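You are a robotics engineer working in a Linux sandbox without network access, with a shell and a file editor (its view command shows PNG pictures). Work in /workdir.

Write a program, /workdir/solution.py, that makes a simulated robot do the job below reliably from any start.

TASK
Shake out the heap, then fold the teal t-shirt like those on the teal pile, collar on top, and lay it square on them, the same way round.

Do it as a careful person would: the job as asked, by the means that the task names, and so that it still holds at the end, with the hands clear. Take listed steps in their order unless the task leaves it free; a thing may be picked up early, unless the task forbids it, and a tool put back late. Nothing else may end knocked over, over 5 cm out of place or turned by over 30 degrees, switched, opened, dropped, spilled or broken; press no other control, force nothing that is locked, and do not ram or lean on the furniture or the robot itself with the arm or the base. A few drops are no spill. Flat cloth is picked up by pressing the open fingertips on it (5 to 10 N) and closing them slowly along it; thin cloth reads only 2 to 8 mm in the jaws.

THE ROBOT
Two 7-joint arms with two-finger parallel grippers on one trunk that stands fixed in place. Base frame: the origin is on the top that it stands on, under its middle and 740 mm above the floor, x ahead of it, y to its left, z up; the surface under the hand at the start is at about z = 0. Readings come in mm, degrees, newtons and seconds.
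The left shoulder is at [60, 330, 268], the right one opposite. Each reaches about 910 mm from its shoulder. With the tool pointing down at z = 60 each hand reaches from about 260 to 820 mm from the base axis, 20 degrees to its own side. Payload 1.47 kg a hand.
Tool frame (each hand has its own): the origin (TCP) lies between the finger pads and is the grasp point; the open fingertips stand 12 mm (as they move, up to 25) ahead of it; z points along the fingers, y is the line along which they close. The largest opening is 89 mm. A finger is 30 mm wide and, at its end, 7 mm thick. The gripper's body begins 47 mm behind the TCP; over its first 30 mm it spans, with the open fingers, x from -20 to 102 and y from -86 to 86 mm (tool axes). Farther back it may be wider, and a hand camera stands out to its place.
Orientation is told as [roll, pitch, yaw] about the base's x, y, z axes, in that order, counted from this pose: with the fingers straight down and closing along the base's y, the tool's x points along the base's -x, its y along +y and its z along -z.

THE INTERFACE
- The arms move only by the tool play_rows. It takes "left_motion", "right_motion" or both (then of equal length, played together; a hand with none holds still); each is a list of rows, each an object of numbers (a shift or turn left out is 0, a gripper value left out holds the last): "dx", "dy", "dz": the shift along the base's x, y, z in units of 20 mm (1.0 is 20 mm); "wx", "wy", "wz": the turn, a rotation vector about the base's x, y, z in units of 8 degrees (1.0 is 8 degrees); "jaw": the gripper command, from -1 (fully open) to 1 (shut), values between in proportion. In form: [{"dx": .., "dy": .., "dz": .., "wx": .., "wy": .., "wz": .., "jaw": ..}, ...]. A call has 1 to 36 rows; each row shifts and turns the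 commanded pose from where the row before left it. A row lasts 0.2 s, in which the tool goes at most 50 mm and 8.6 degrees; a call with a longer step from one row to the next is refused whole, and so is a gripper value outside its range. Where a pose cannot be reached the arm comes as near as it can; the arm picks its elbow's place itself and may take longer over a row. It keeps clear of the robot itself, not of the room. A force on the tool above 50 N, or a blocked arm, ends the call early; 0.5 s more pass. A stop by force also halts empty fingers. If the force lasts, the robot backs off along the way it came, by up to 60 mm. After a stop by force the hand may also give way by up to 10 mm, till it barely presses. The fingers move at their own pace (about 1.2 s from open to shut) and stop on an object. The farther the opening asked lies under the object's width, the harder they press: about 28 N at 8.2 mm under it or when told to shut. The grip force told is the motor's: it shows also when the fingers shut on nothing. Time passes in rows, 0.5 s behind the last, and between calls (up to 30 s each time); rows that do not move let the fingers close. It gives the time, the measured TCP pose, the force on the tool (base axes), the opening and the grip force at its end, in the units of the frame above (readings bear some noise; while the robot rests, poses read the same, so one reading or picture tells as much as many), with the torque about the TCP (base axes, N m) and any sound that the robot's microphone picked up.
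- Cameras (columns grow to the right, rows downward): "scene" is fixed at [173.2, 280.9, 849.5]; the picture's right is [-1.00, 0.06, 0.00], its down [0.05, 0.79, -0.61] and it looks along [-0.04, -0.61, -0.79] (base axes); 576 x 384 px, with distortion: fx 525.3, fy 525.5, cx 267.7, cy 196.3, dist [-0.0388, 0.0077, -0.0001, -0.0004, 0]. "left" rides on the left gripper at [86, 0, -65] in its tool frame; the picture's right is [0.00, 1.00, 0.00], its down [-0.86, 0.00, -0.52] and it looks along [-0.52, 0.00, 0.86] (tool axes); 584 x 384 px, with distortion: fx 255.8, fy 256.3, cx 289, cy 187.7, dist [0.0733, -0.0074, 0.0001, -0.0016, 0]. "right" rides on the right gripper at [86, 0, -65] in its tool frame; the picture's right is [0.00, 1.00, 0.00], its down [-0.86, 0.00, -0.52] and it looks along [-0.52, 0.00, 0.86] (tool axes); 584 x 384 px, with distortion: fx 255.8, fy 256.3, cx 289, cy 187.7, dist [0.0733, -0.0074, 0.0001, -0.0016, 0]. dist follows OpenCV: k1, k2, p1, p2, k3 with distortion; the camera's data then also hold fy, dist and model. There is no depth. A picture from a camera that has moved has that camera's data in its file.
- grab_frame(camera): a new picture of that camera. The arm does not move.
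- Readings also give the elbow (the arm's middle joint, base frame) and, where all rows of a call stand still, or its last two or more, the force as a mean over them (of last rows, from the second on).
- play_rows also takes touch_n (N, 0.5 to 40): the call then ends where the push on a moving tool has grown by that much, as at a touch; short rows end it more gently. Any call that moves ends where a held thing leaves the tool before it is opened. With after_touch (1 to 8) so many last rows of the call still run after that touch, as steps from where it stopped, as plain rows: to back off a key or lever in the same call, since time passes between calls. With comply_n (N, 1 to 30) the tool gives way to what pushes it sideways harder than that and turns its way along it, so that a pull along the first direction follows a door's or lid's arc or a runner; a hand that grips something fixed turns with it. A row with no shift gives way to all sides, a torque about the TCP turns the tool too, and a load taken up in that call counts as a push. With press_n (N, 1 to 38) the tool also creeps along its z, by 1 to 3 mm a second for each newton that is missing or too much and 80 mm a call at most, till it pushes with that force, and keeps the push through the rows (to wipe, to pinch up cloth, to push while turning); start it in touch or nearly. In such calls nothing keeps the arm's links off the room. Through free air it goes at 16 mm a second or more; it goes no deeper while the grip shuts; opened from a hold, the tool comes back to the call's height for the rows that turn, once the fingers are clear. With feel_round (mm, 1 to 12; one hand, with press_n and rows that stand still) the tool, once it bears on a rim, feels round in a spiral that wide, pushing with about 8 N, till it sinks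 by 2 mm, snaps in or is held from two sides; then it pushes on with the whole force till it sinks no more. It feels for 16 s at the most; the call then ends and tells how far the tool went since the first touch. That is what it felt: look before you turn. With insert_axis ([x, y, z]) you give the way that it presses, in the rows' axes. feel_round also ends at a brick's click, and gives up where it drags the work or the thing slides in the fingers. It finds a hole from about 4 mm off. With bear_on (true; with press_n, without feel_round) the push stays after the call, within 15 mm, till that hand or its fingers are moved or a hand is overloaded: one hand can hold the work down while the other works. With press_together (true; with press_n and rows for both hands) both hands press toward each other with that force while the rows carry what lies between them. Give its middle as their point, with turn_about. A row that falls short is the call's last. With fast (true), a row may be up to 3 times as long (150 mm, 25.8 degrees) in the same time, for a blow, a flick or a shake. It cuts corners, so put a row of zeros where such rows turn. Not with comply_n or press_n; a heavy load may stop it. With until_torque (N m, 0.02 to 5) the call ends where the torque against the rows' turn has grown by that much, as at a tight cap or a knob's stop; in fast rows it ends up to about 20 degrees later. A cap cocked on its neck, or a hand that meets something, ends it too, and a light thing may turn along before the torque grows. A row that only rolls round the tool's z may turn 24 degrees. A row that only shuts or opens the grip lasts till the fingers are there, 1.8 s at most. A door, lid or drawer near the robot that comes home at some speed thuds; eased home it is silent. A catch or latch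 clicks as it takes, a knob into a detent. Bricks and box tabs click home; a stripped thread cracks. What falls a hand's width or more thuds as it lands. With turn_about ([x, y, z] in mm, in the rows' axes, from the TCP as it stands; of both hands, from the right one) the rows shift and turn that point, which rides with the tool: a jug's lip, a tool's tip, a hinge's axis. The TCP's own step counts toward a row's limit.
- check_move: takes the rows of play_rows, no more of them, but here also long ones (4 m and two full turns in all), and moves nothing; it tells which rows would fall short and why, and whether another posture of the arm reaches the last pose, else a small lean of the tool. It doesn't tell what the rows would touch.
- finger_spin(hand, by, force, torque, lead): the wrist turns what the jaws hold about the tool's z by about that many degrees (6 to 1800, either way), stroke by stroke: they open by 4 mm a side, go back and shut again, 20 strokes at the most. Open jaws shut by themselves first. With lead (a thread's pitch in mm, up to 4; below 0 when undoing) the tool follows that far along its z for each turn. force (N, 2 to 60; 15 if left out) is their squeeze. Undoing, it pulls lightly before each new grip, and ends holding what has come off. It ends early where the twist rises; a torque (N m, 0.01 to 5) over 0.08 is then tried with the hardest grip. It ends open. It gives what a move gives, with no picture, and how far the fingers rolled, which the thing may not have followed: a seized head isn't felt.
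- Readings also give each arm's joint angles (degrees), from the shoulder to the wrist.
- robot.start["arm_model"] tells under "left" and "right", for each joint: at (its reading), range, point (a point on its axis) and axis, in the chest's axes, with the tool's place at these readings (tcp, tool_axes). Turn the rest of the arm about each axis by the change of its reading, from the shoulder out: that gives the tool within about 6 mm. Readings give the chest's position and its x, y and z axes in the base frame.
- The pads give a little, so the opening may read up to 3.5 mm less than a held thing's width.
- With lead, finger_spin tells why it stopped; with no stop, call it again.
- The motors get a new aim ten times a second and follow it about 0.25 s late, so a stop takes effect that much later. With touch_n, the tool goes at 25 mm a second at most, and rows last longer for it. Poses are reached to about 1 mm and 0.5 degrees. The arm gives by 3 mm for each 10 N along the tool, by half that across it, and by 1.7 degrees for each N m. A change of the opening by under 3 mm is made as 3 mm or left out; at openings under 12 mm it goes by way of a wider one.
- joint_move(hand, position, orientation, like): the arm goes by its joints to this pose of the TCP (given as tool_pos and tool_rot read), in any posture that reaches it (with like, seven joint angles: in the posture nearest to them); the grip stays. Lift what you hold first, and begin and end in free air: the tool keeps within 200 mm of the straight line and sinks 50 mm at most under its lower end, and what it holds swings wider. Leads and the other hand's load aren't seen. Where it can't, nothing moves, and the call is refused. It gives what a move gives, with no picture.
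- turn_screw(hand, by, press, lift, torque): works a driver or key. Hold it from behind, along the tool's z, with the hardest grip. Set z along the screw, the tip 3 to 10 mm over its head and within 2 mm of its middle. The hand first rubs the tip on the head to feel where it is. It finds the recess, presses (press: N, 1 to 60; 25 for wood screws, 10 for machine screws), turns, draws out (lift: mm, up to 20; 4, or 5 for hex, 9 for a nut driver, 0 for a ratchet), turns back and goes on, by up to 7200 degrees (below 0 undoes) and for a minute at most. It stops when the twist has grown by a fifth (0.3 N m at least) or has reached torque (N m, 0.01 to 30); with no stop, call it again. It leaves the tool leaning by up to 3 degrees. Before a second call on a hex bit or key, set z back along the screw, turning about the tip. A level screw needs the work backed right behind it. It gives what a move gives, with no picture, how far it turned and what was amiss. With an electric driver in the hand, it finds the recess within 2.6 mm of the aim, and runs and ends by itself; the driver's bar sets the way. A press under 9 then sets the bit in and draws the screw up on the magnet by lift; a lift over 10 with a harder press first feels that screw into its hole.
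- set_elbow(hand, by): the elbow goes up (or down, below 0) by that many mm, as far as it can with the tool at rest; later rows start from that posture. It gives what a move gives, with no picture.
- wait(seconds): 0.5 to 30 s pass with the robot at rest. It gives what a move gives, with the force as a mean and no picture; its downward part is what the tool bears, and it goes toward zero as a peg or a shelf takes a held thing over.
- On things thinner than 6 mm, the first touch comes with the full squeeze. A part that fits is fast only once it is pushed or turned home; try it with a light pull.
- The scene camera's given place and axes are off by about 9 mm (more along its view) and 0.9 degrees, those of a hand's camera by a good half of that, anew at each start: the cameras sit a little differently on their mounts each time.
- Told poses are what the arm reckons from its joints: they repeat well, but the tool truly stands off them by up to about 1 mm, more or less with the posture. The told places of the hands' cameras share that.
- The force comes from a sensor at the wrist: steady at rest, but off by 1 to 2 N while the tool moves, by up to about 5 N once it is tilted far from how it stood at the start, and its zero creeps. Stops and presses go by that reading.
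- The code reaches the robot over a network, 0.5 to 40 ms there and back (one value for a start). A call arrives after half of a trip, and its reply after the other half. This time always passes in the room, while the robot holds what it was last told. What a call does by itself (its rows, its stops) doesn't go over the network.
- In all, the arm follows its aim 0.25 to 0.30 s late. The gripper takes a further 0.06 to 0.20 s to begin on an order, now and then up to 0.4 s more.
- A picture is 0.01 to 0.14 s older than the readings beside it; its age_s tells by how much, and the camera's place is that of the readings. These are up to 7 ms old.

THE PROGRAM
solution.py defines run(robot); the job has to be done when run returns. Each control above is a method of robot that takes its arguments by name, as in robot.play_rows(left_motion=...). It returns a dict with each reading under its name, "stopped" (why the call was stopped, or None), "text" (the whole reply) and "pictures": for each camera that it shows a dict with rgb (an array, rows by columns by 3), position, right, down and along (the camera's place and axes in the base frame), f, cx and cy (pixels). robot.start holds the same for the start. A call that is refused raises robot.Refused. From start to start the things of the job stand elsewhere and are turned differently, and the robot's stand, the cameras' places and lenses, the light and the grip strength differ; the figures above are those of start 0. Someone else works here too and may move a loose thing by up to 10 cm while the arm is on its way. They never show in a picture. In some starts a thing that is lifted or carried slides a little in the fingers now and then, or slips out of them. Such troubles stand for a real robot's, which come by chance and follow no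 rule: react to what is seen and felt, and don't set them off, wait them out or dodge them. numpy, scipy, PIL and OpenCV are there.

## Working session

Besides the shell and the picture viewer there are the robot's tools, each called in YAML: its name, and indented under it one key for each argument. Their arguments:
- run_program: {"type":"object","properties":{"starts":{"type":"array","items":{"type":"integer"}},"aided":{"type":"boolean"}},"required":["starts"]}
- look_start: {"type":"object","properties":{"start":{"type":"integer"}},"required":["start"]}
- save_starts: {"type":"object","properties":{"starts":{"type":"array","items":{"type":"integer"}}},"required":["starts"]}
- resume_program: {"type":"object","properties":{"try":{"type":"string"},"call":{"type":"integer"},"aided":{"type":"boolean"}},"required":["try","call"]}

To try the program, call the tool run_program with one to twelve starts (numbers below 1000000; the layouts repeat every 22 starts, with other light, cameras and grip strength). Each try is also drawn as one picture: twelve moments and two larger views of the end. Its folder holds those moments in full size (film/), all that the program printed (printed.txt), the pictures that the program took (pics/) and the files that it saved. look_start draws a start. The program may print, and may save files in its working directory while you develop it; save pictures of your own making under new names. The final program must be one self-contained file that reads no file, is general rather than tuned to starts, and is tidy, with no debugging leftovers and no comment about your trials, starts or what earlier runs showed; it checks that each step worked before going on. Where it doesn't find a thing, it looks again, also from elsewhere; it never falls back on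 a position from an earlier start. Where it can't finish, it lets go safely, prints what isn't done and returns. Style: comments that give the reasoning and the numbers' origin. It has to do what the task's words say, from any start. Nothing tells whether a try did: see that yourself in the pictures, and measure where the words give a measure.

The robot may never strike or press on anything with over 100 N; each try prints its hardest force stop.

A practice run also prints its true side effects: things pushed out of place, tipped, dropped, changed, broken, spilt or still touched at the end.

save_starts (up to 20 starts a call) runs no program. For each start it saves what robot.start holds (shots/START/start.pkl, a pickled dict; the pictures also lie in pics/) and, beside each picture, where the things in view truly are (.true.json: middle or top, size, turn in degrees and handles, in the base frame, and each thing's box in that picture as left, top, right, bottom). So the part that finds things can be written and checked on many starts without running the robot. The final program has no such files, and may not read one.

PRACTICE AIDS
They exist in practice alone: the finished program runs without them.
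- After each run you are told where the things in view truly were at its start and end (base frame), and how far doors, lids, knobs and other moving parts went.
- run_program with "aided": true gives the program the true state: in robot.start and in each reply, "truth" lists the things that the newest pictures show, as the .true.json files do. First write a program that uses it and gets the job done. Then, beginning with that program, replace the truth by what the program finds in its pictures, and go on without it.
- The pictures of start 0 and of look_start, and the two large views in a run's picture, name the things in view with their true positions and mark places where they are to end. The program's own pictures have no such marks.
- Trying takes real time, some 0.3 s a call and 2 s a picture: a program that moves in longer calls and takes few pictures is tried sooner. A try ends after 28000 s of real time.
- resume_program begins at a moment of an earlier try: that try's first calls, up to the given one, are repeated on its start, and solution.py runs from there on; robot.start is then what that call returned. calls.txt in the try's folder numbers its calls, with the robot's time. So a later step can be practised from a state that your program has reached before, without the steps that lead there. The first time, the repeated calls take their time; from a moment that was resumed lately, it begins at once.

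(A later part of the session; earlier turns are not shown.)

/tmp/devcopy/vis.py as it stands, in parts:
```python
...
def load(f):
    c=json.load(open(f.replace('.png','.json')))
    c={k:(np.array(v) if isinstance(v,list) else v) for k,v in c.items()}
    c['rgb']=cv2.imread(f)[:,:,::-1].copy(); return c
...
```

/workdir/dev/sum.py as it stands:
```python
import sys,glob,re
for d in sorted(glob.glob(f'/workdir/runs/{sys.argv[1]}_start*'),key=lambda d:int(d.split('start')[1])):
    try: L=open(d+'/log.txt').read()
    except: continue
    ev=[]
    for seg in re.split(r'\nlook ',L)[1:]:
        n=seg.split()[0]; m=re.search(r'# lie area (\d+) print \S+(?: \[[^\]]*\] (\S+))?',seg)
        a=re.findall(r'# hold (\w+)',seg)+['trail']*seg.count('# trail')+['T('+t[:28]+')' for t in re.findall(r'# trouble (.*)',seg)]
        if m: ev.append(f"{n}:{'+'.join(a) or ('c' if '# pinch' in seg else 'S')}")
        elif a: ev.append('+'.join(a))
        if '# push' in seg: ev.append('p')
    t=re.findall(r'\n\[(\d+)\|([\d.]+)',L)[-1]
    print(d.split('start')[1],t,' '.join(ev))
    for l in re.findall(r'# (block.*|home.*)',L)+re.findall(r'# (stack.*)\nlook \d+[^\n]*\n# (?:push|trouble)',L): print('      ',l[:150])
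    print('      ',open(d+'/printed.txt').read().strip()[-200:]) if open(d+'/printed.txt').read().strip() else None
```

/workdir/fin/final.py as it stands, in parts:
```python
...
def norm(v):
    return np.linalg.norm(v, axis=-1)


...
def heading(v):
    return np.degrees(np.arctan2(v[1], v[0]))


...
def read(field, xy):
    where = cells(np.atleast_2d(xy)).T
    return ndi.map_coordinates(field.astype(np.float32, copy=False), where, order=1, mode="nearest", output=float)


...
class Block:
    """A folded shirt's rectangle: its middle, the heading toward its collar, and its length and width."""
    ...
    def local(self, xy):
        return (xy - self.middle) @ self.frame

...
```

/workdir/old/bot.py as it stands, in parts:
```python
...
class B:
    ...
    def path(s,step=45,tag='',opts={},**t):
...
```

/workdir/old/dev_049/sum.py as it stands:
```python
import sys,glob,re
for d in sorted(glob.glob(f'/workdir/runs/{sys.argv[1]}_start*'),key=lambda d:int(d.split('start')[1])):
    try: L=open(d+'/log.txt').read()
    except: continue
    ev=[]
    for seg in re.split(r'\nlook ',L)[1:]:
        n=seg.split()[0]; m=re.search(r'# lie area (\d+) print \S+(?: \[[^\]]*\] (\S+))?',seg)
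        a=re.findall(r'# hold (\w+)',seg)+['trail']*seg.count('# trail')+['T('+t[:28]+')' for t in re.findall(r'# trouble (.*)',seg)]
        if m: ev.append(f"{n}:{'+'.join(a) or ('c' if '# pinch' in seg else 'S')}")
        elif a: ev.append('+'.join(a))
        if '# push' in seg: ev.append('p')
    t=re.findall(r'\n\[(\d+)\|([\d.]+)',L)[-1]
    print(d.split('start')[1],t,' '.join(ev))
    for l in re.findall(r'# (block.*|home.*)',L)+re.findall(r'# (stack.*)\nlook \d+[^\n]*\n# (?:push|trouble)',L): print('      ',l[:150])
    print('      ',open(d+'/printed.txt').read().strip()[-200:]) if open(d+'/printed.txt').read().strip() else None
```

```bash
cd /workdir; python dev/sum.py 050 | cut -c1-260; python dev/top.py 050:88,90,91,92,94,97,99,101,102,103,104,105:-3 -c 4
```

```text
88 ('1932', '369.6') 12:trail 13:c 14:hem 15:side+shoulder 16:fold 17:S half p p p p
       block <[299.  95.] 89.5 [464. 198.]> fill 0.991 out 11 gear [87.8  9.5] body 0.020 curl 0.46 fault 0.68
       home <[  73. -523.] 7.1 [222. 197.]> <[  90. -526.] 4.4 [222. 197.]>
90 ('2542', '479.1') 12:trail 13:c 14:T(a move ended early: stopped ) 15:c 16:hem 17:side+shoulder 18:flip 19:flip 20:fold 21:S half p p p p
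       block <[277. 102.] 88.0 [473. 203.]> fill 0.994 out 9 gear [83.9 -8.3] body 0.027 curl 0.52 fault 0.94
       home <[  87. -520.] 9.6 [222. 197.]> <[  94. -529.] 0.2 [222. 197.]>
       Trying again, since a move ended early: stopped in row 1 (right hand): the arm was blocked (arm near the robot's body); the commanded pose is now the measured one.
91 ('2980', '532.9') 12:trail 13:c 14:trail 15:c 16:c 17:hem 18:side+shoulder 19:flip 20:side 21:flip 22:fold 23:S half p p p p
       block <[300. 104.] 88.0 [466. 204.]> fill 0.998 out 9 gear [93.1 -0.5] body 0.023 curl 0.49 fault 0.79
       home <[ 174. -549.] 31.4 [222. 197.]> <[ 177. -565.] 21.9 [222. 197.]>
92 ('4340', '879.0') 12:trail 13:c 14:trail 15:c 16:c 17:hem 18:side+shoulder 19:flip 20:c 21:side+shoulder 22:c 23:trail 24:c 25:c 26:hem 27:side+shoulder 28:flip 29:side 30:flip 31:fold 32:S half p p p p p p p p
       block <[379. 101.] 88.5 [469. 202.]> fill 0.993 out 10 gear [91.6 -5.3] body 0.028 curl 0.50 fault 0.97
       home <[ 159. -575.] -18.2 [222. 197.]> <[ 176. -566.] -29.0 [222. 197.]>
94 ('1917', '359.2') 12:trail 13:c 14:hem 15:side+shoulder 16:fold 17:S half p p p
       block <[275.  96.] 90.0 [470. 192.]> fill 1.002 out 13 gear [80.1  8.8] body 0.024 curl 0.48 fault 0.88
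       home <[  82. -568.] 14.4 [222. 197.]> <[  93. -571.] 8.0 [222. 197.]>
97 ('2587', '460.8') 12:trail 13:c 14:c 15:trail 16:c 17:side 18:flip 19:fold 20:S half p p p p
       block <[377. 101.] 90.0 [468. 204.]> fill 0.989 out 13 gear [91.3 -4.9] body 0.020 curl 0.46 fault 0.76
       home <[ 288. -500.] -12.8 [222. 197.]> <[ 265. -508.] -10.0 [222. 197.]>
99 ('2166', '433.7') 12:trail 13:c 14:hem 15:side+shoulder 16:flip 17:fold 18:S half p p p p p p
       block <[370.  99.] 88.0 [474. 196.]> fill 0.988 out 10 gear [97.   1.6] body 0.018 curl 0.40 fault 0.63
       home <[ 266. -500.] -16.1 [222. 197.]> <[ 265. -508.] -18.9 [222. 197.]>
101 ('3323', '576.4') 12:trail 13:c 14:c 15:hem 16:side+shoulder 17:flip 18:flip 19:fold 20:side+strip 21:flip 22:fold 23:S half p p p p p
       block <[276.  98.] 90.5 [478. 189.]> fill 1.000 out 8 gear [86.6  6.9] body 0.022 curl 0.47 fault 1.06
       block <[278. 103.] 90.0 [472. 202.]> fill 1.000 out 11 gear [ 89.1 -15.3] body 0.021 curl 0.40 fault 0.74
       home <[  99. -554.] 33.4 [222. 197.]> <[ 108. -544.] 30.7 [222. 197.]>
102 ('3417', '628.4') 12:trail 13:c 14:c 15:trail 16:c 17:hem 18:side+shoulder 19:round 20:round 21:side+shoulder 22:flip 23:fold 24:S half p p p p p p
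       block <[375. 101.] 87.5 [461. 198.]> fill 0.991 out 13 gear [97.6  2.5] body 0.022 curl 0.42 fault 0.76
       home <[ 236. -492.] -15.9 [222. 197.]> <[ 242. -502.] -8.8 [222. 197.]>
103 ('1962', '386.1') 12:trail 13:c 14:hem 15:side+shoulder 16:fold 17:S half p p p p p
       block <[368.  96.] 89.5 [462. 192.]> fill 0.994 out 10 gear [81.8  6.3] body 0.019 curl 0.34 fault 0.88
       home <[ 226. -494.] -4.5 [222. 197.]> <[ 235. -499.] -5.4 [222. 197.]>
104 ('3178', '537.1') 12:trail 13:c 14:c 15:c 16:c 17:side+shoulder 18:side 19:side 20:side 21:flip 22:fold 23:S half p p p
       block <[275. 107.] 90.0 [468. 200.]> fill 0.997 out 11 gear [84.8  2.1] body 0.024 curl 0.48 fault 0.83
       home <[ 111. -516.] 9.8 [222. 197.]> <[ 135. -535.] 3.0 [222. 197.]>
105 ('3313', '735.3') 12:trail 13:c 14:c 15:hem 16:side+shoulder 17:flip 18:fold 19:S half uncover+T(the shirt doesn't lie smooth) 25:trail 26:c 27:side 28:flip 29:fold 30:S half p p p p p p
       block <[384. 102.] 88.5 [463. 199.]> fill 0.980 out 9 gear [ 96.2 -12.7] body 0.025 curl 0.52 fault 0.85
       block <[377. 100.] 88.0 [468. 196.]> fill 0.992 out 11 gear [92.   8.5] body 0.017 curl 0.35 fault 0.67
       home <[ 183. -577.] -23.8 [222. 197.]> <[ 181. -575.] -27.7 [222. 197.]>
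       Trying again, since the shirt doesn't lie smooth on the pile.
```

View /workdir/pics/a.png

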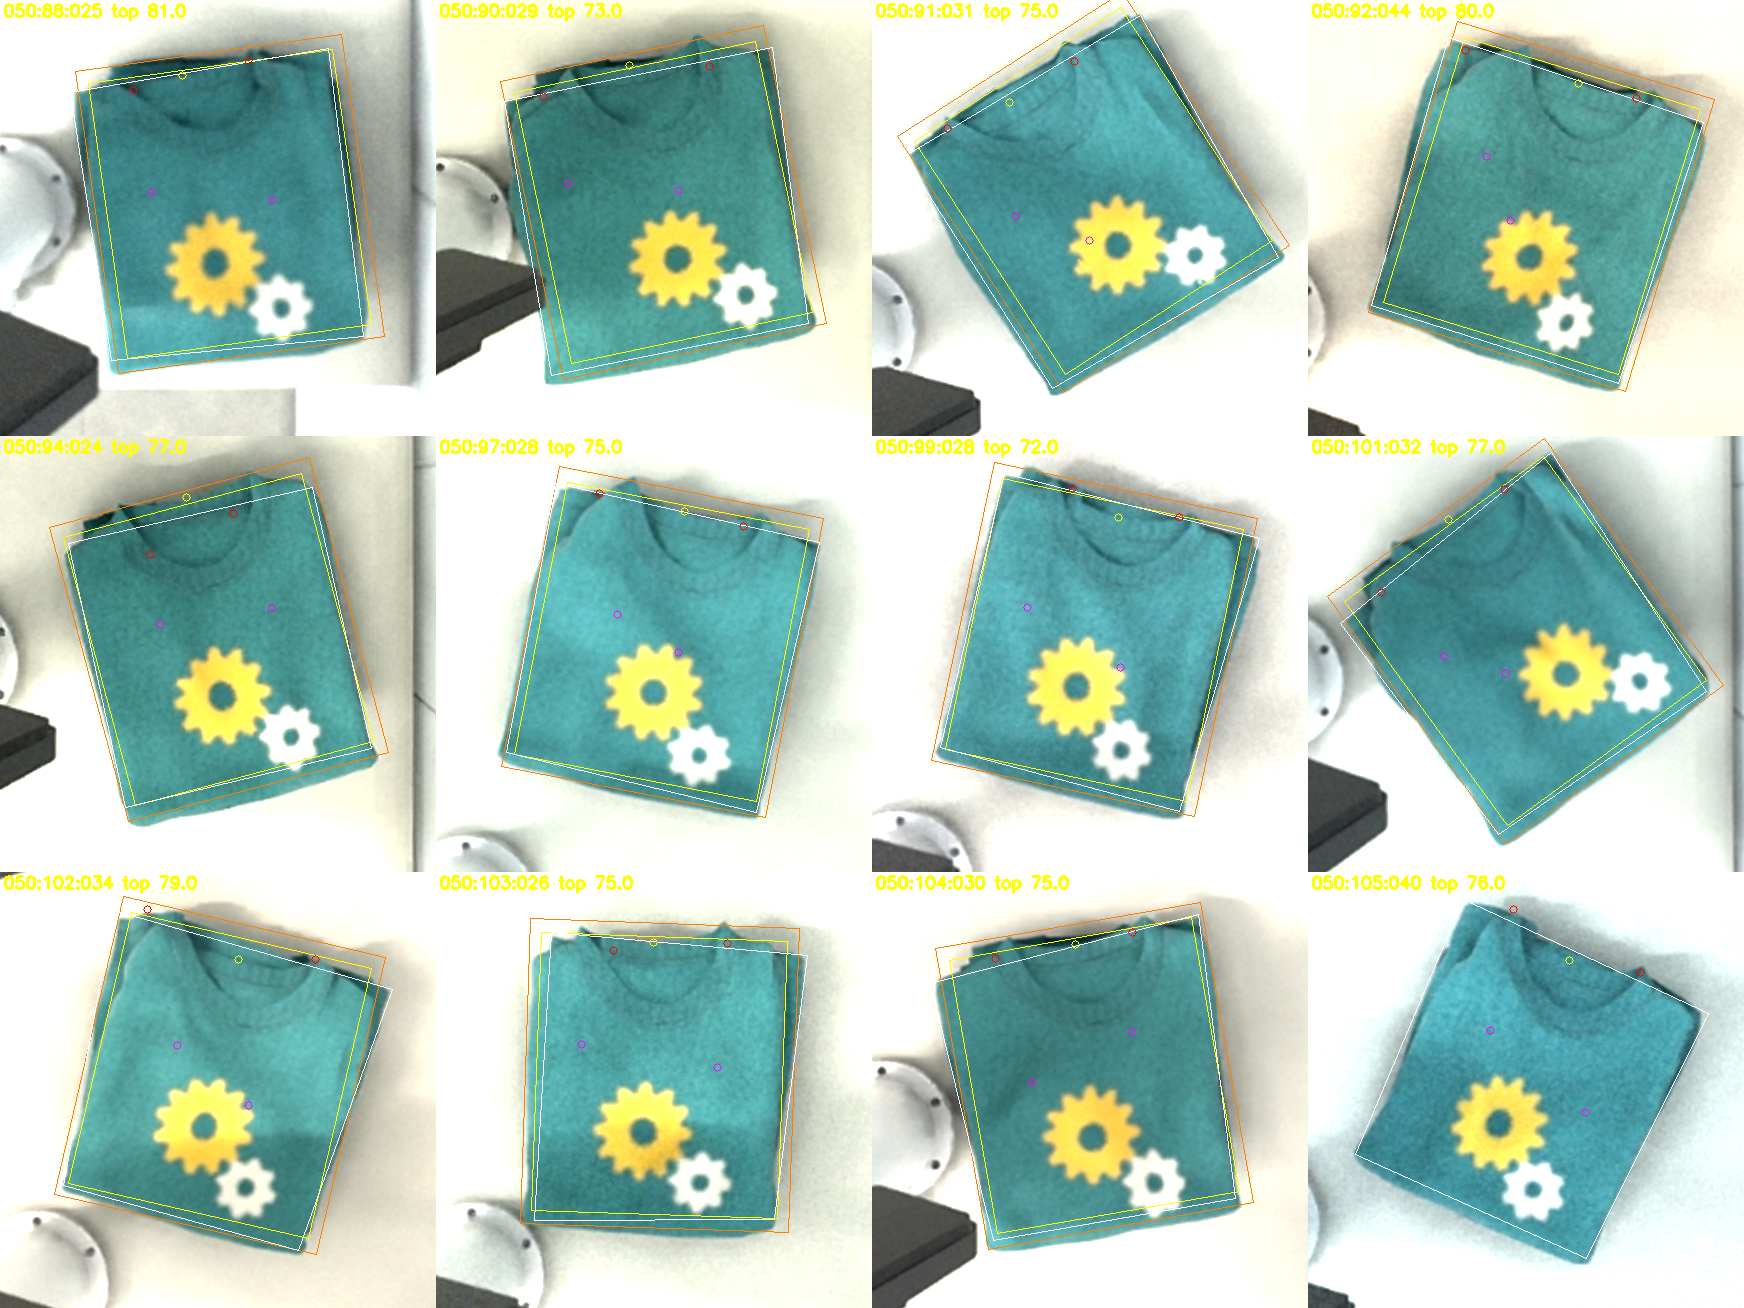

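```bash
cd /workdir; cat dev/t_neck.py | head -40; python - <<'EOF'
import pickle,glob
f=sorted(glob.glob('/workdir/runs/050_start91/v*.pkl'))[-3]
c,t,m=pickle.load(open(f,'rb'))
for q in t: print(q)
EOF
```

```text
import sys,glob,re,pickle,numpy as np
from e_job import *
np.set_printoptions(suppress=True,precision=0,legacy='1.25')
def box(t,toward):
    c=np.array(t['corners'])[:,:2]; e=[c[1]-c[0],c[2]-c[1]]; i=int(abs(unit(e[1])@toward)>abs(unit(e[0])@toward))
    a=unit(e[i])*np.sign(e[i]@toward); return Block(c.mean(0),heading(a),[norm(e[i]),norm(e[1-i])])
for run in sys.argv[1].split(','):
  for d in sorted(glob.glob(f'/workdir/runs/{run}_start*'),key=lambda d:int(d.split('start')[1])):
    segs=re.split(r'\nlook ',open(d+'/log.txt').read())[1:]; want=False
    for i,seg in enumerate(segs):
        n=int(seg.split()[0]); T=pickle.load(open(f'{d}/v{n:03d}.pkl','rb'))[1]
        if not T: continue
        t=[q for q in T if q['name']=='teal t-shirt']
        m=re.search(r'# block <\[ *([-\d.]+) +([-\d.]+)\] (\S+) \[(.*?)\]> fill (\S+) out (\S+) gear \[(.*?)\]',seg)
        if m:
            b=box(t[0],way(90)); print(d.split('/')[-1],n,'strip',b.size,'neck',b.local(np.array(t[0]['neck'][:2])),'top',t[0]['top_z'],'| seen',m.group(4),m.group(5),m.group(7)); want=True
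        if '# stack' in seg and want or '# home' in seg:
            want=False; pl=sorted([q for q in T if q["name"].startswith("folded")],key=lambda q:-q["centre"][2])
            if not pl or not t: continue
            pl=pl[0]
            P=Block(pl['centre'][:2],pl['yaw']+90,[222,197]); b=box(t[0],way(P.heading))
            print('       ','home ' if '# home' in seg else 'stack',b.size,'neck',b.local(np.array(t[0]['neck'][:2])),'top',t[0]['top_z'],'on pile',P.local(b.middle),round(wrap(b.heading-P.heading),1),'neck on pile',P.local(np.array(t[0]['neck'][:2])),{k:v for k,v in t[0].items() if k in('size',)})
{'name': 'teal t-shirt', 'centre': [164.0, -548.0, 53.0], 'corners': [[28.0, -517.0, 62.0], [133.0, -698.0, 67.0], [327.0, -588.0, 47.0], [214.0, -399.0, 45.0]], 'top_z': 75.0, 'own_corners': [[236.0, -433.0, 53.0], [290.0, -535.0, 47.0], [166.0, -488.0, 60.0], [147.0, -547.0, 46.0]], 'lies_open': 0.29, 'neck': [257.0, -483.0, 48.0]}
{'name': 'folded teal t-shirt', 'centre': [186.0, -550.0, 31.0], 'size': [215.0, 244.0, 21.0], 'yaw': -57.0, 'tilt': 0, 'foot_top_z': [21.0, 41.0]}
{'name': 'folded teal t-shirt', 'centre': [184.0, -544.0, 10.0], 'size': [215.0, 244.0, 21.0], 'yaw': -60.0, 'tilt': 0, 'foot_top_z': [-2.0, 22.0]}
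{'name': 'towel', 'centre': [384.0, 449.0, 19.0], 'corners': [[295.0, 427.0, 7.0], [417.0, 365.0, 4.0], [470.0, 521.0, 2.0], [406.0, 567.0, 1.0]], 'top_z': 58.0, 'own_corners': [[304.0, 504.0, 1.0], [375.0, 368.0, 15.0], [350.0, 429.0, 50.0], [406.0, 567.0, 1.0]], 'lies_open': 0.24}
```

```bash
cd /workdir; cat > dev/t_end.py <<'EOF'
import sys,glob,re,pickle,numpy as np
sys.path.insert(0,'/workdir/fin')
from final import *
np.set_printoptions(suppress=True,precision=0,legacy='1.25',linewidth=200)
for run in sys.argv[1].split(','):
  for d in sorted(glob.glob(f'/workdir/runs/{run}_start*'),key=lambda d:int(d.split('start')[1])):
    segs=re.split(r'\nlook ',open(d+'/log.txt').read())[1:]; pl=None
    for seg in segs:
        n=int(seg.split()[0]); T=pickle.load(open(f'{d}/v{n:03d}.pkl','rb'))[1] or []
        t=[q for q in T if q['name']=='teal t-shirt']; p=[q for q in T if q['name'].startswith('folded') and q['centre'][2]>20]
        if '# block' in seg:
            c=np.array(t[0]['corners'])[:,:2]; nk=np.array(t[0]['neck'][:2]); top=c[np.argsort(-c[:,1])[:2]]; bot=c[np.argsort(c[:,1])[:2]]
            b=Block(c.mean(0),heading(top.mean(0)-bot.mean(0))); last=f"strip neck {b.local(nk)[1]:4.0f} w {norm(top[0]-top[1]):.0f}/{norm(bot[0]-bot[1]):.0f} "+re.search(r'gear \[.*?\]',seg).group(0)
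        if '# stack' in seg and t and p: pl,sh=p[0],t[0]
    if not pl: continue
    P=Block(pl['centre'][:2],pl['yaw']+90,[244,215]); c=P.local(np.array(sh['corners'])[:,:2]); nk=P.local(np.array(sh['neck'][:2]))
    c=np.array([c[np.argmax(c@s)] for s in([1,1],[1,-1],[-1,-1],[-1,1])])
    print(d.split('/')[-1].ljust(13),'front',c[:2,0],'back',c[2:,0],'left',c[[0,3],1],'right',c[1:3,1],'neck',nk,'vs own',round(nk[1]-c[:,1].mean()),'top',sh['top_z'],'hem',P.local(np.array(sh['own_corners'])[:2,:2]).ravel(),'|',last)
EOF
python dev/t_end.py 050,046
```

```text
050_start88   front [106. 112.] back [-120. -111.] left [114. 111.] right [-95. -91.] neck [107.  23.] vs own 14 top 81.0 hem [101.  64. 112. -31.] | strip neck   19 w 177/205 gear [87.8  9.5]
050_start90   front [106. 103.] back [-119. -116.] left [107. 117.] right [-111.  -93.] neck [113.   4.] vs own -1 top 73.0 hem [103.  76.  99. -59.] | strip neck    1 w 187/211 gear [83.9 -8.3]
050_start91   front [106.  98.] back [-125. -115.] left [111. 114.] right [-109.  -95.] neck [96. 18.] vs own 12 top 75.0 hem [106.  71.  95. -44.] | strip neck   15 w 189/209 gear [93.1 -0.5]
050_start92   front [107. 102.] back [-118. -115.] left [111. 107.] right [-104. -100.] neck [102.   1.] vs own -3 top 80.0 hem [102.  95. 104. -48.] | strip neck   16 w 176/221 gear [91.6 -5.3]
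050_start94   front [105.  98.] back [-116. -110.] left [ 96. 107.] right [-104.  -95.] neck [117.  -4.] vs own -5 top 77.0 hem [ 80.  36.  94. -38.] | strip neck   -0 w 190/194 gear [80.1  8.8]
050_start97   front [108. 103.] back [-119. -110.] left [108. 106.] right [-108. -100.] neck [107.   2.] vs own 1 top 75.0 hem [107.  72. 104. -46.] | strip neck   30 w 158/200 gear [91.3 -4.9]
050_start99   front [115. 107.] back [-120. -110.] left [ 98. 102.] right [-112.  -95.] neck [100.   2.] vs own 3 top 72.0 hem [115.  43. 110. -46.] | strip neck    8 w 166/204 gear [97.   1.6]
050_start101  front [ 98. 110.] back [-118. -112.] left [112. 109.] right [-106.  -94.] neck [115.  -7.] vs own -12 top 77.0 hem [ 99.  70. 108. -57.] | strip neck    1 w 164/209 gear [ 89.1 -15.3]
050_start102  front [109.  98.] back [-122. -114.] left [113. 102.] right [-119.  -93.] neck [94.  6.] vs own 6 top 79.0 hem [117.  86. 108. -53.] | strip neck   30 w 159/233 gear [97.6  2.5]
050_start103  front [112. 100.] back [-112. -119.] left [91. 96.] right [-115.  -96.] neck [107.   9.] vs own 15 top 75.0 hem [ 99.  40. 108. -50.] | strip neck    1 w 195/181 gear [81.8  6.3]
050_start104  front [ 96. 113.] back [-116. -116.] left [116. 103.] right [-104.  -94.] neck [106.  -3.] vs own -9 top 75.0 hem [106.  61. 108. -50.] | strip neck   -5 w 204/207 gear [84.8  2.1]
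050_start105  front [125. 117.] back [-102.  -96.] left [107. 109.] right [-108.  -95.] neck [112.  11.] vs own 8 top 76.0 hem [132.  68. 126. -46.] | strip neck   27 w 159/205 gear [92.   8.5]
046_start27   front [102. 113.] back [-117. -115.] left [109.  99.] right [-95. -87.] neck [118.   4.] vs own -3 top 74.0 hem [104.  47. 112. -36.] | strip neck   14 w 172/203 gear [87.7  0.5]
046_start29   front [113.  93.] back [-118. -110.] left [105. 109.] right [-113.  -94.] neck [97. 30.] vs own 28 top 96.0 hem [114.  87.  96. -69.] | strip neck   23 w 135/202 gear [96.7 -9.5]
046_start30   front [112. 104.] back [-119. -113.] left [ 99. 105.] right [-110. -101.] neck [107.   4.] vs own 6 top 80.0 hem [109.  59.  99. -43.] | strip neck   29 w 158/192 gear [87.6 -6.8]
046_start31   front [ 99. 100.] back [-120. -103.] left [114. 112.] right [-101.  -90.] neck [94.  5.] vs own -3 top 85.0 hem [ 99. 114.  95. -51.] | strip neck   28 w 158/197 gear [88.  -0.4]
046_start34   front [ 90. 106.] back [-116. -114.] left [118.  99.] right [-82. -94.] neck [103.  29.] vs own 18 top 89.0 hem [ 93.  88.  99. -53.] | strip neck   22 w 140/181 gear [87.7 -1.2]
046_start39   front [106.  85.] back [-116. -113.] left [111. 110.] right [-103.  -92.] neck [97. 35.] vs own 28 top 77.0 hem [112.  88.  75. -88.] | strip neck   45 w 169/194 gear [92.1  7.7]
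046_start41   front [101. 103.] back [-123. -119.] left [ 99. 101.] right [-102.  -89.] neck [114.   7.] vs own 5 top 74.0 hem [ 98.  36. 106. -51.] | strip neck    6 w 182/199 gear [83.4  6.4]
046_start42   front [108.  96.] back [-125. -114.] left [117. 102.] right [-109.  -93.] neck [104.   6.] vs own 2 top 78.0 hem [113.  79.  96. -33.] | strip neck    8 w 173/217 gear [85.4  2. ]
046_start54   front [102. 110.] back [-114. -107.] left [ 98. 101.] right [-104.  -90.] neck [124.  -3.] vs own -4 top 78.0 hem [ 80.  21.  92. -55.] | strip neck    5 w 189/185 gear [76.1  3.7]
046_start62   front [104.  99.] back [-114. -112.] left [116. 106.] right [-93. -88.] neck [117.   9.] vs own -2 top 74.0 hem [109.  65. 104. -26.] | strip neck   15 w 171/189 gear [86.3  3.3]
046_start65   front [110. 102.] back [-119. -114.] left [ 96. 103.] right [-105.  -93.] neck [112.   2.] vs own 2 top 80.0 hem [105.  47. 100. -49.] | strip neck   21 w 148/193 gear [86.8  0.1]
046_start67   front [111. 115.] back [-110. -107.] left [101.  97.] right [-97. -95.] neck [114.   5.] vs own 4 top 83.0 hem [ 93.  59. 103. -53.] | strip neck   19 w 143/192 gear [81.7 -1.5]
```

```bash
cd /workdir; grep -h "^# stack" runs/050_start*/log.txt | awk 'NR%4==1' | cut -c1-140; echo; grep -n "!!" runs/050_start*/log.txt | cut -c1-260; grep -n -B14 -A14 "# trouble a move" runs/050_start90/log.txt | cut -c1-200; python - <<'EOF'
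import re,glob,numpy as np
for d in sorted(glob.glob('/workdir/runs/050_start*')):
    L=open(d+'/log.txt').read().split('\n'); big=[]
    for i,l in enumerate(L):
        m=re.match(r'\s+([lr]) (<.*>) F \[(.*?)\]',l)
        if m:
            f=np.linalg.norm([float(x) for x in m.group(3).split(',')])
            if f>14: big.append((i,m.group(1),m.group(2),round(f)))
    print(d[-12:],big)
EOF
```

```text
# stack <[ 275. -269.] 92.8 [236. 212.]> fill 0.99 out 9 gear [-34.4 -13.6] over 16 creases 0.025 square True
# stack <[ 189. -467.] 53.1 [236. 211.]> fill 0.99 out 9 gear [-34.8 -13.8] over 13 creases 0.024 square True
# stack <[ 301. -368.] 48.7 [230. 210.]> fill 0.99 out 6 gear [-35.8   3.9] over 24 creases 0.023 square True
# stack <[ 250. -442.] -11.9 [231. 211.]> fill 0.99 out 6 gear [-36.5   3.3] over 17 creases 0.024 square True
# stack <[ 350. -323.] 72.0 [235. 205.]> fill 0.99 out 13 gear [-37.4   9.7] over 16 creases 0.021 square True
# stack <[ 226. -494.] -4.5 [235. 205.]> fill 0.99 out 14 gear [-38.1   9.9] over 15 creases 0.023 square True
# stack <[ 222. -466.] 50.1 [233. 209.]> fill 0.99 out 10 gear [-36.3   6.1] over 20 creases 0.023 square True
# stack <[ 365. -273.] 87.3 [231. 206.]> fill 1.00 out 6 gear [-35.7   9.7] over 17 creases 0.022 square True
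# stack <[ 314. -510.] 32.5 [231. 206.]> fill 1.00 out 7 gear [-36.9   9.4] over 11 creases 0.025 square True
# stack <[ 290. -275.] 91.1 [231. 207.]> fill 1.00 out 9 gear [-36.8  11.2] over 17 creases 0.024 square True
# stack <[  73. -523.] 7.1 [240. 207.]> fill 1.00 out 5 gear [-43.7  11.2] over 15 creases 0.029 square True
# stack <[ 238. -420.] 69.4 [237. 215.]> fill 0.99 out 13 gear [-38.  -10.7] over 19 creases 0.026 square True
# stack <[ 283. -267.] 88.8 [231. 214.]> fill 1.00 out 7 gear [-35.   -2.6] over 20 creases 0.020 square True
# stack <[ 174. -549.] 31.4 [233. 215.]> fill 1.00 out 5 gear [-37.6  -0.9] over 19 creases 0.019 square True
# stack <[ 326. -441.] 91.7 [230. 214.]> fill 1.00 out 7 gear [-32.1  -5.3] over 21 creases 0.022 square True
# stack <[ 271. -597.] 1.4 [231. 218.]> fill 0.99 out 8 gear [-34.1  -7.6] over 27 creases 0.024 square True
# stack <[ 272. -275.] 90.0 [241. 202.]> fill 1.00 out 10 gear [-35.9   5. ] over 17 creases 0.023 square True
# stack <[  82. -568.] 12.9 [247. 203.]> fill 1.00 out 8 gear [-38.9   6. ] over 18 creases 0.021 square True
# stack <[ 276. -391.] 31.4 [231. 214.]> fill 1.00 out 13 gear [-33.1  -3.2] over 22 creases 0.021 square True
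# stack <[ 300. -368.] 47.9 [235. 206.]> fill 0.99 out 7 gear [-34.5   8.3] over 18 creases 0.028 square True
# stack <[ 298. -509.] -11.2 [236. 205.]> fill 1.00 out 4 gear [-35.4   6.3] over 11 creases 0.028 square True

runs/050_start101/log.txt:550:  !!  ['left hand out of reach, approached as far as the arm can: row 2 (row 2: the arm would meet the other arm; short by 43.0 mm and 0.0 degrees)']
runs/050_start104/log.txt:525:  !!  ['stopped in row 3 (right hand): the held thing left the tool; the commanded pose is now the measured one']
runs/050_start104/log.txt:560:  !!  ['left hand out of reach, approached as far as the arm can: row 2 (row 2: the arm would meet the other arm; short by 44.0 mm and 0.0 degrees)']
runs/050_start90/log.txt:170:  !!  ["stopped in row 1 (right hand): the arm was blocked (arm near the robot's body); the commanded pose is now the measured one"]
runs/050_start90/log.txt:480:  !!  ['left hand out of reach, approached as far as the arm can: row 2 (row 2: the arm would meet the other arm; short by 8.0 mm and 0.0 degrees)']
runs/050_start94/log.txt:327:  !!  ['left hand out of reach, approached as far as the arm can: row 2 (row 2: the arm would meet the other arm; short by 37.0 mm and 0.0 degrees)']
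157-[586|122.3|c67] play 10 {}
158-     l <[300. 270. 291.] 90 [0. 0.]> F [0.0, 0.2, 0.3] gap 88.5 0.1 [24, -48, -7, 145, -5, 83, -70]
159-     r <[ 280. -170.  530.] -90 [-0. 31.]> F [-1.1, 0.9, 1.4] gap 88.8 0.1 [8, -38, -1, 107, 32, 105, -73]
160-# pinch {'left': <[319.  -5.  31.] 49 [0. 0.]>, 'right': <[  76. -212.   35.] -140 [-17. -14.]>}
161-[592|126.5|c69] play 13 {}
162-     l <[318.  -5.  31.] 49 [-0.  0.]> F [0.1, 0.2, 0.1] gap 56.5 0.1 [44, 13, 8, 139, -4, 29, -76]
163-     r <[  75. -212.   35.] -139 [-17. -14.]> F [0.8, 0.7, -0.6] gap 56.0 0.4 [50, -35, 25, 181, 29, 56, 6]
164-[644|129.7|c70] play 4 {'press_n': 5}
165-     l <[320.  -6.  27.] 49 [-0. -0.]> F [-1.0, 0.7, 6.4] gap 4.0 21.1 [43, 14, 8, 138, -4, 28, -76]
166-     r <[  75. -212.   33.] -139 [-17. -14.]> F [-0.3, 0.6, 5.4] gap 8.8 21.1 [50, -35, 25, 181, 30, 55, 6]
167-[661|130.3|c71] play 15 {}
168-     l <[320.  -6.  28.] 49 [-0.  0.]> F [-0.2, 0.2, 1.8] gap 4.0 20.5 [43, 14, 8, 138, -4, 28, -76]
169-     r <[  75. -211.   33.] -139 [-17. -14.]> F [0.1, 0.4, 2.0] gap 8.8 21.5 [50, -35, 25, 181, 30, 56, 6]
170-  !!  ["stopped in row 1 (right hand): the arm was blocked (arm near the robot's body); the commanded pose is now the measured one"]
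171:# trouble a move ended early: stopped in row 1 (right hand): the arm was blocked (arm near the robot's body); the commanded pose is now the measured one
172-[696|132.7|c72] play 1 {}
173-     l <[321.  -5.  27.] 49 [-0.  0.]> F [-0.3, -0.2, 0.3] gap 48.5 0.0 [43, 14, 8, 138, -4, 28, -77]
174-     r <[  75. -211.   32.] -139 [-17. -14.]> F [0.7, 0.3, -0.4] gap 47.5 0.0 [50, -34, 25, 181, 30, 55, 6]
175-[708|136.3|c74] play 11 {}
176-     l <[299. 270. 291.] 90 [ 0. -0.]> F [0.4, 0.2, 0.4] gap 88.5 0.0 [22, -48, -6, 145, -4, 82, -71]
177-     r <[ 300. -271.  290.] -90 [-0. -0.]> F [-0.7, 0.1, 0.3] gap 88.8 0.0 [41, -50, -18, 144, -14, 85, -60]
178-[710|137.6|c75] swing 0 {}
179-     l <[299. 270. 291.] 90 [-0. -0.]> F [0.3, 0.0, 0.1] gap 88.5 0.0 [22, -48, -6, 145, -4, 83, -71]
180-     r <[ 300. -270.  291.] -90 [-0. -0.]> F [-0.3, 0.0, 0.1] gap 88.8 0.0 [13, -47, 1, 144, 0, 82, -76]
181-[712|140.3|c77] play 10 {}
182-     l <[280. 170. 530.] 90 [  0. -31.]> F [1.1, 0.7, 0.1] gap 88.5 0.0 [33, -40, -12, 108, 21, 99, -61]
183-     r <[ 300. -271.  291.] -90 [-0. -0.]> F [-0.4, 0.0, 0.0] gap 88.8 0.0 [13, -47, 0, 144, 0, 82, -76]
184-[713|141.6|c78] swing 0 {}
185-     l <[280. 170. 530.] 90 [ -0. -31.]> F [1.1, 0.8, -0.1] gap 88.5 0.1 [8, -38, -1, 106, 31, 105, -73]
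050_start101 []
050_start102 []
050_start103 []
050_start104 []
050_start105 []
/050_start88 []
/050_start90 []
/050_start91 []
/050_start92 []
/050_start94 []
/050_start97 []
/050_start99 []
```

```bash
cd /workdir; sed -n 512,580p runs/050_start104/log.txt | cut -c1-170; python - <<'EOF'
import re,glob,numpy as np
for d in sorted(glob.glob('/workdir/runs/04[3-9]_start*')+glob.glob('/workdir/runs/050*')):
    L=open(d+'/log.txt').read().split('\n')
    for i,l in enumerate(L):
        if l.startswith('# pinch'):
            for h,v in re.findall(r"'(left|right)': <\[([^\]]*)\]",l):
                p=np.array([float(x) for x in v.split()]); r=np.hypot(p[0]-60,p[1]-(330 if h=='left' else -330))
                if r<165: print(d[-13:],i,h,p,round(r),[x[:90] for x in L[i:i+14] if '!!' in x])
EOF
```

```text
     r <[ 169. -569.   55.] -178 [-0.  0.]> F [0.1, 1.5, -0.9] gap 88.7 0.0 [-63, -20, -3, 170, -2, 30, -66]
[2842|407.6|c211] play 8 {'press_n': 11}
     l <[331. 401. 399.] 90 [ -0. -20.]> F [-0.1, 0.0, 0.4] gap 88.4 0.1 [-30, -30, -1, 117, 17, 103, -118]
     r <[ 169. -570.   48.] -177 [-0.  0.]> F [-1.8, 2.3, 10.9] gap 89.3 1.1 [-63, -17, -4, 170, -2, 28, -66]
[2855|415.4|c212] play 36 {}
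     l <[331. 401. 399.] 90 [ -0. -20.]> F [-0.1, -0.1, 0.4] gap 88.4 0.0 [-30, -30, -1, 117, 17, 103, -118]
     r <[ 312. -329.   47.] -90 [ 1. -0.]> F [0.1, -4.3, 9.4] gap 90.0 2.6 [-13, -21, 18, 173, 14, 28, -99]
[2861|418.1|c213] play 11 {}
     l <[331. 401. 399.] 90 [ -0. -20.]> F [-0.2, -0.2, 0.3] gap 88.4 0.1 [-30, -30, -1, 117, 17, 103, -118]
     r <[ 312. -220.   47.] -90 [ 0. -0.]> F [-0.2, -4.7, 10.9] gap 90.0 2.8 [-2, -17, 30, 168, 18, 27, -79]
[2864|419.1|c214] play 4 {}
     l <[331. 401. 399.] 90 [ -0. -20.]> F [-0.3, -0.2, 0.5] gap 88.4 0.1 [-30, -30, -1, 117, 17, 103, -118]
     r <[ 310. -219.  126.] -90 [0. 0.]> F [-0.2, 0.7, -0.3] gap 88.7 0.0 [0, -35, 26, 163, 19, 50, -81]
  !!  ['stopped in row 3 (right hand): the held thing left the tool; the commanded pose is now the measured one']
[2865|420.4|c215] play 4 {}
     l <[331. 401. 399.] 90 [ -0. -20.]> F [-0.2, -0.3, 0.4] gap 88.4 0.2 [-30, -30, -1, 117, 17, 103, -118]
     r <[ 310. -219.  219.] -90 [0. 0.]> F [-0.2, 1.1, -0.2] gap 88.7 0.1 [-1, -43, 21, 152, 15, 70, -81]
[2870|425.4|c216] swing 0 {}
     l <[331. 401. 399.] 90 [ -0. -20.]> F [-0.2, -0.1, 0.4] gap 88.4 0.0 [-30, -30, -1, 117, 17, 103, -118]
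     r <[ 275. -214.  380.] -270 [ -0. -31.]> F [0.2, 0.5, 0.6] gap 88.7 0.0 [46, -28, 3, 119, -20, 111, 135]
look 25 c217 [[224, -125, 2], [326, -128, 2], [232, 236, 9], [322, 247, 1]] neck [284.0, 341.0, 2.0] 0.53
# pile <[ 276. -260.] 90.4 [222. 197.]>
# hold half
[2874|430.4|c218] swing 0 {}
     l <[331. 401. 399.] 90 [ -0. -20.]> F [-0.3, -0.2, 0.3] gap 88.4 0.1 [-30, -30, -1, 117, 17, 103, -118]
     r <[ 300. -270.  291.] -90 [0. 0.]> F [-0.2, 0.8, 0.0] gap 88.7 0.0 [15, -47, -1, 145, 0, 82, -75]
[2876|432.5|c220] play 7 {}
     l <[300. 271. 290.] 90 [0. 0.]> F [0.0, -0.5, 0.2] gap 88.4 0.1 [-24, -54, 25, 144, 20, 87, -100]
     r <[ 300. -270.  290.] -90 [-0.  0.]> F [-0.1, 0.7, -0.1] gap 88.7 0.1 [15, -47, -1, 145, 0, 82, -75]
[2878|434.2|c221] swing 0 {}
     l <[300. 271. 289.] 90 [-0. -0.]> F [0.0, -0.4, 0.2] gap 88.4 0.0 [15, -47, -1, 145, 0, 82, -76]
     r <[ 300. -270.  291.] -90 [-0.  0.]> F [-0.1, 0.6, -0.4] gap 88.7 0.0 [15, -47, -1, 145, 0, 82, -75]
# pinch {'left': <[195. 114.  33.] 180 [ 6. -0.]>, 'right': <[355. 114.  33.] -180 [-6.  0.]>}
[2885|438.4|c223] play 15 {}
     l <[194. 113.  33.] 180 [6. 0.]> F [0.0, -0.2, 0.4] gap 50.4 0.0 [27, -20, 45, 174, 25, 21, 47]
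     r <[355. 115.  32.] -180 [-6. -0.]> F [-0.1, 0.7, -0.3] gap 49.7 0.1 [26, 35, 32, 109, -18, 46, 66]
[2946|444.5|c224] play 4 {'press_n': 5}
     l <[195. 112.  30.] 180 [ 6. -0.]> F [1.0, 0.2, 4.1] gap 5.9 20.0 [26, -20, 46, 174, 25, 20, 47]
     r <[355. 115.  30.] -180 [-6.  0.]> F [0.5, 0.6, 4.7] gap 7.6 11.6 [26, 35, 31, 110, -18, 44, 66]
[2995|450.8|c225] play 28 {}
     l <[ 196. -348.   96.] 180 [  6. -20.]> F [0.0, 0.2, 0.2] gap 5.9 20.0 [47, 47, 41, 89, -49, 39, 108]
     r <[ 355. -358.   93.] -180 [-6.  8.]> F [-0.3, 0.8, -0.7] gap 6.8 9.9 [-13, -14, 4, 156, 10, 47, -17]
[3004|452.1|c226] play 1 {}
     l <[ 196. -347.   96.] 180 [  6. -20.]> F [0.2, -0.2, 0.3] gap 30.1 0.0 [47, 47, 41, 89, -49, 39, 108]
     r <[ 355. -358.   93.] -180 [-6.  8.]> F [-0.3, 0.6, -0.7] gap 30.1 0.1 [-13, -14, 4, 156, 10, 47, -17]
[3009|453.1|c227] play 6 {}
     l <[ 193. -335.  129.] 180 [  6. -20.]> F [0.0, -0.3, 0.2] gap 30.1 0.0 [44, 42, 44, 92, -46, 41, 107]
     r <[ 360. -363.  138.] -180 [-6.  8.]> F [-0.5, 0.5, -0.8] gap 29.5 0.0 [-16, -20, 5, 151, 10, 56, -17]
  !!  ['left hand out of reach, approached as far as the arm can: row 2 (row 2: the arm would meet the other arm; short by 44.0 mm and 0.0 degrees)']
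[3013|454.5|c234] play 3 {}
     l <[ 210. -423.  158.] 180 [  6. -20.]> F [0.0, -0.2, 0.3] gap 30.1 0.1 [59, 58, 41, 56, -43, 56, 97]
     r <[ 360. -363.  138.] -180 [-6.  8.]> F [-0.3, 0.5, -1.0] gap 29.5 0.1 [-16, -20, 5, 151, 10, 56, -17]
[3016|458.6|c236] swing 0 {}
     l <[300. 270. 289.] 90 [0. 0.]> F [0.3, -0.4, 0.5] gap 30.1 0.1 [15, -47, -1, 145, -1, 82, -75]
     r <[ 360. -363.  138.] -180 [-6.  8.]> F [-0.1, 0.7, -0.9] gap 29.5 0.1 [-16, -20, 5, 151, 10, 56, -17]
[3017|459.7|c238] play 3 {}
     l <[300. 270. 289.] 90 [0. 0.]> F [0.2, -0.4, 0.3] gap 30.1 0.1 [15, -47, -1, 145, -1, 82, -75]
     r <[ 360. -364.  258.] -180 [-6.  8.]> F [0.1, 0.6, -0.6] gap 29.5 0.1 [-16, -28, 4, 137, 8, 78, -15]
[3018|461.7|c239] swing 0 {}
     l <[300. 270. 289.] 90 [0. 0.]> F [0.2, -0.3, 0.3] gap 30.1 0.0 [15, -47, -1, 145, -1, 82, -75]
     r <[ 300. -270.  290.] -90 [ 0. -0.]> F [0.1, 0.5, -0.2] gap 29.5 0.0 [14, -47, 0, 145, 0, 82, -76]
[3020|463.0|c240] play 4 {}
     l <[330. 400. 401.] 90 [ -0. -20.]> F [-0.1, 0.1, 0.1] gap 30.1 0.1 [15, -37, -29, 118, 3, 99, -98]
     r <[ 301. -270.  290.] -90 [-0.  0.]> F [-0.2, 0.8, -0.1] gap 29.5 0.1 [14, -47, 0, 145, 0, 82, -76]
[3021|464.6|c241] swing 0 {}
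     l <[330. 400. 400.] 90 [ -0. -20.]> F [0.0, -0.3, 0.3] gap 30.1 0.0 [-30, -30, 0, 117, 17, 103, -118]
     r <[ 301. -270.  290.] -90 [-0.  0.]> F [-0.2, 0.8, -0.3] gap 29.5 0.1 [14, -47, 0, 145, 0, 82, -76]
[3025|469.5|c242] swing 0 {}
     l <[330. 400. 400.] 90 [ -0. -20.]> F [0.1, -0.4, 0.2] gap 30.1 0.0 [-30, -30, 0, 117, 17, 103, -118]
ns/043_start0 291 left [167. 243.  36.] 138 []
s/043_start12 477 right [ 175. -244.   36.] 144 []
s/043_start19 550 right [ 148. -196.   34.] 160 []
s/045_start16 357 left [176. 223.  35.] 158 []
s/046_start39 582 right [ 123. -211.   35.] 135 []
s/046_start62 654 left [151. 227.  35.] 137 []
s/050_start88 231 left [189. 232.  35.] 162 []
s/050_start90 159 right [  76. -212.   35.] 119 ['  !!  ["stopped in row 1 (right hand): the arm was blocked (arm near the robot\'s body); th']
s/050_start90 188 left [ 67. 199.  35.] 131 []
```

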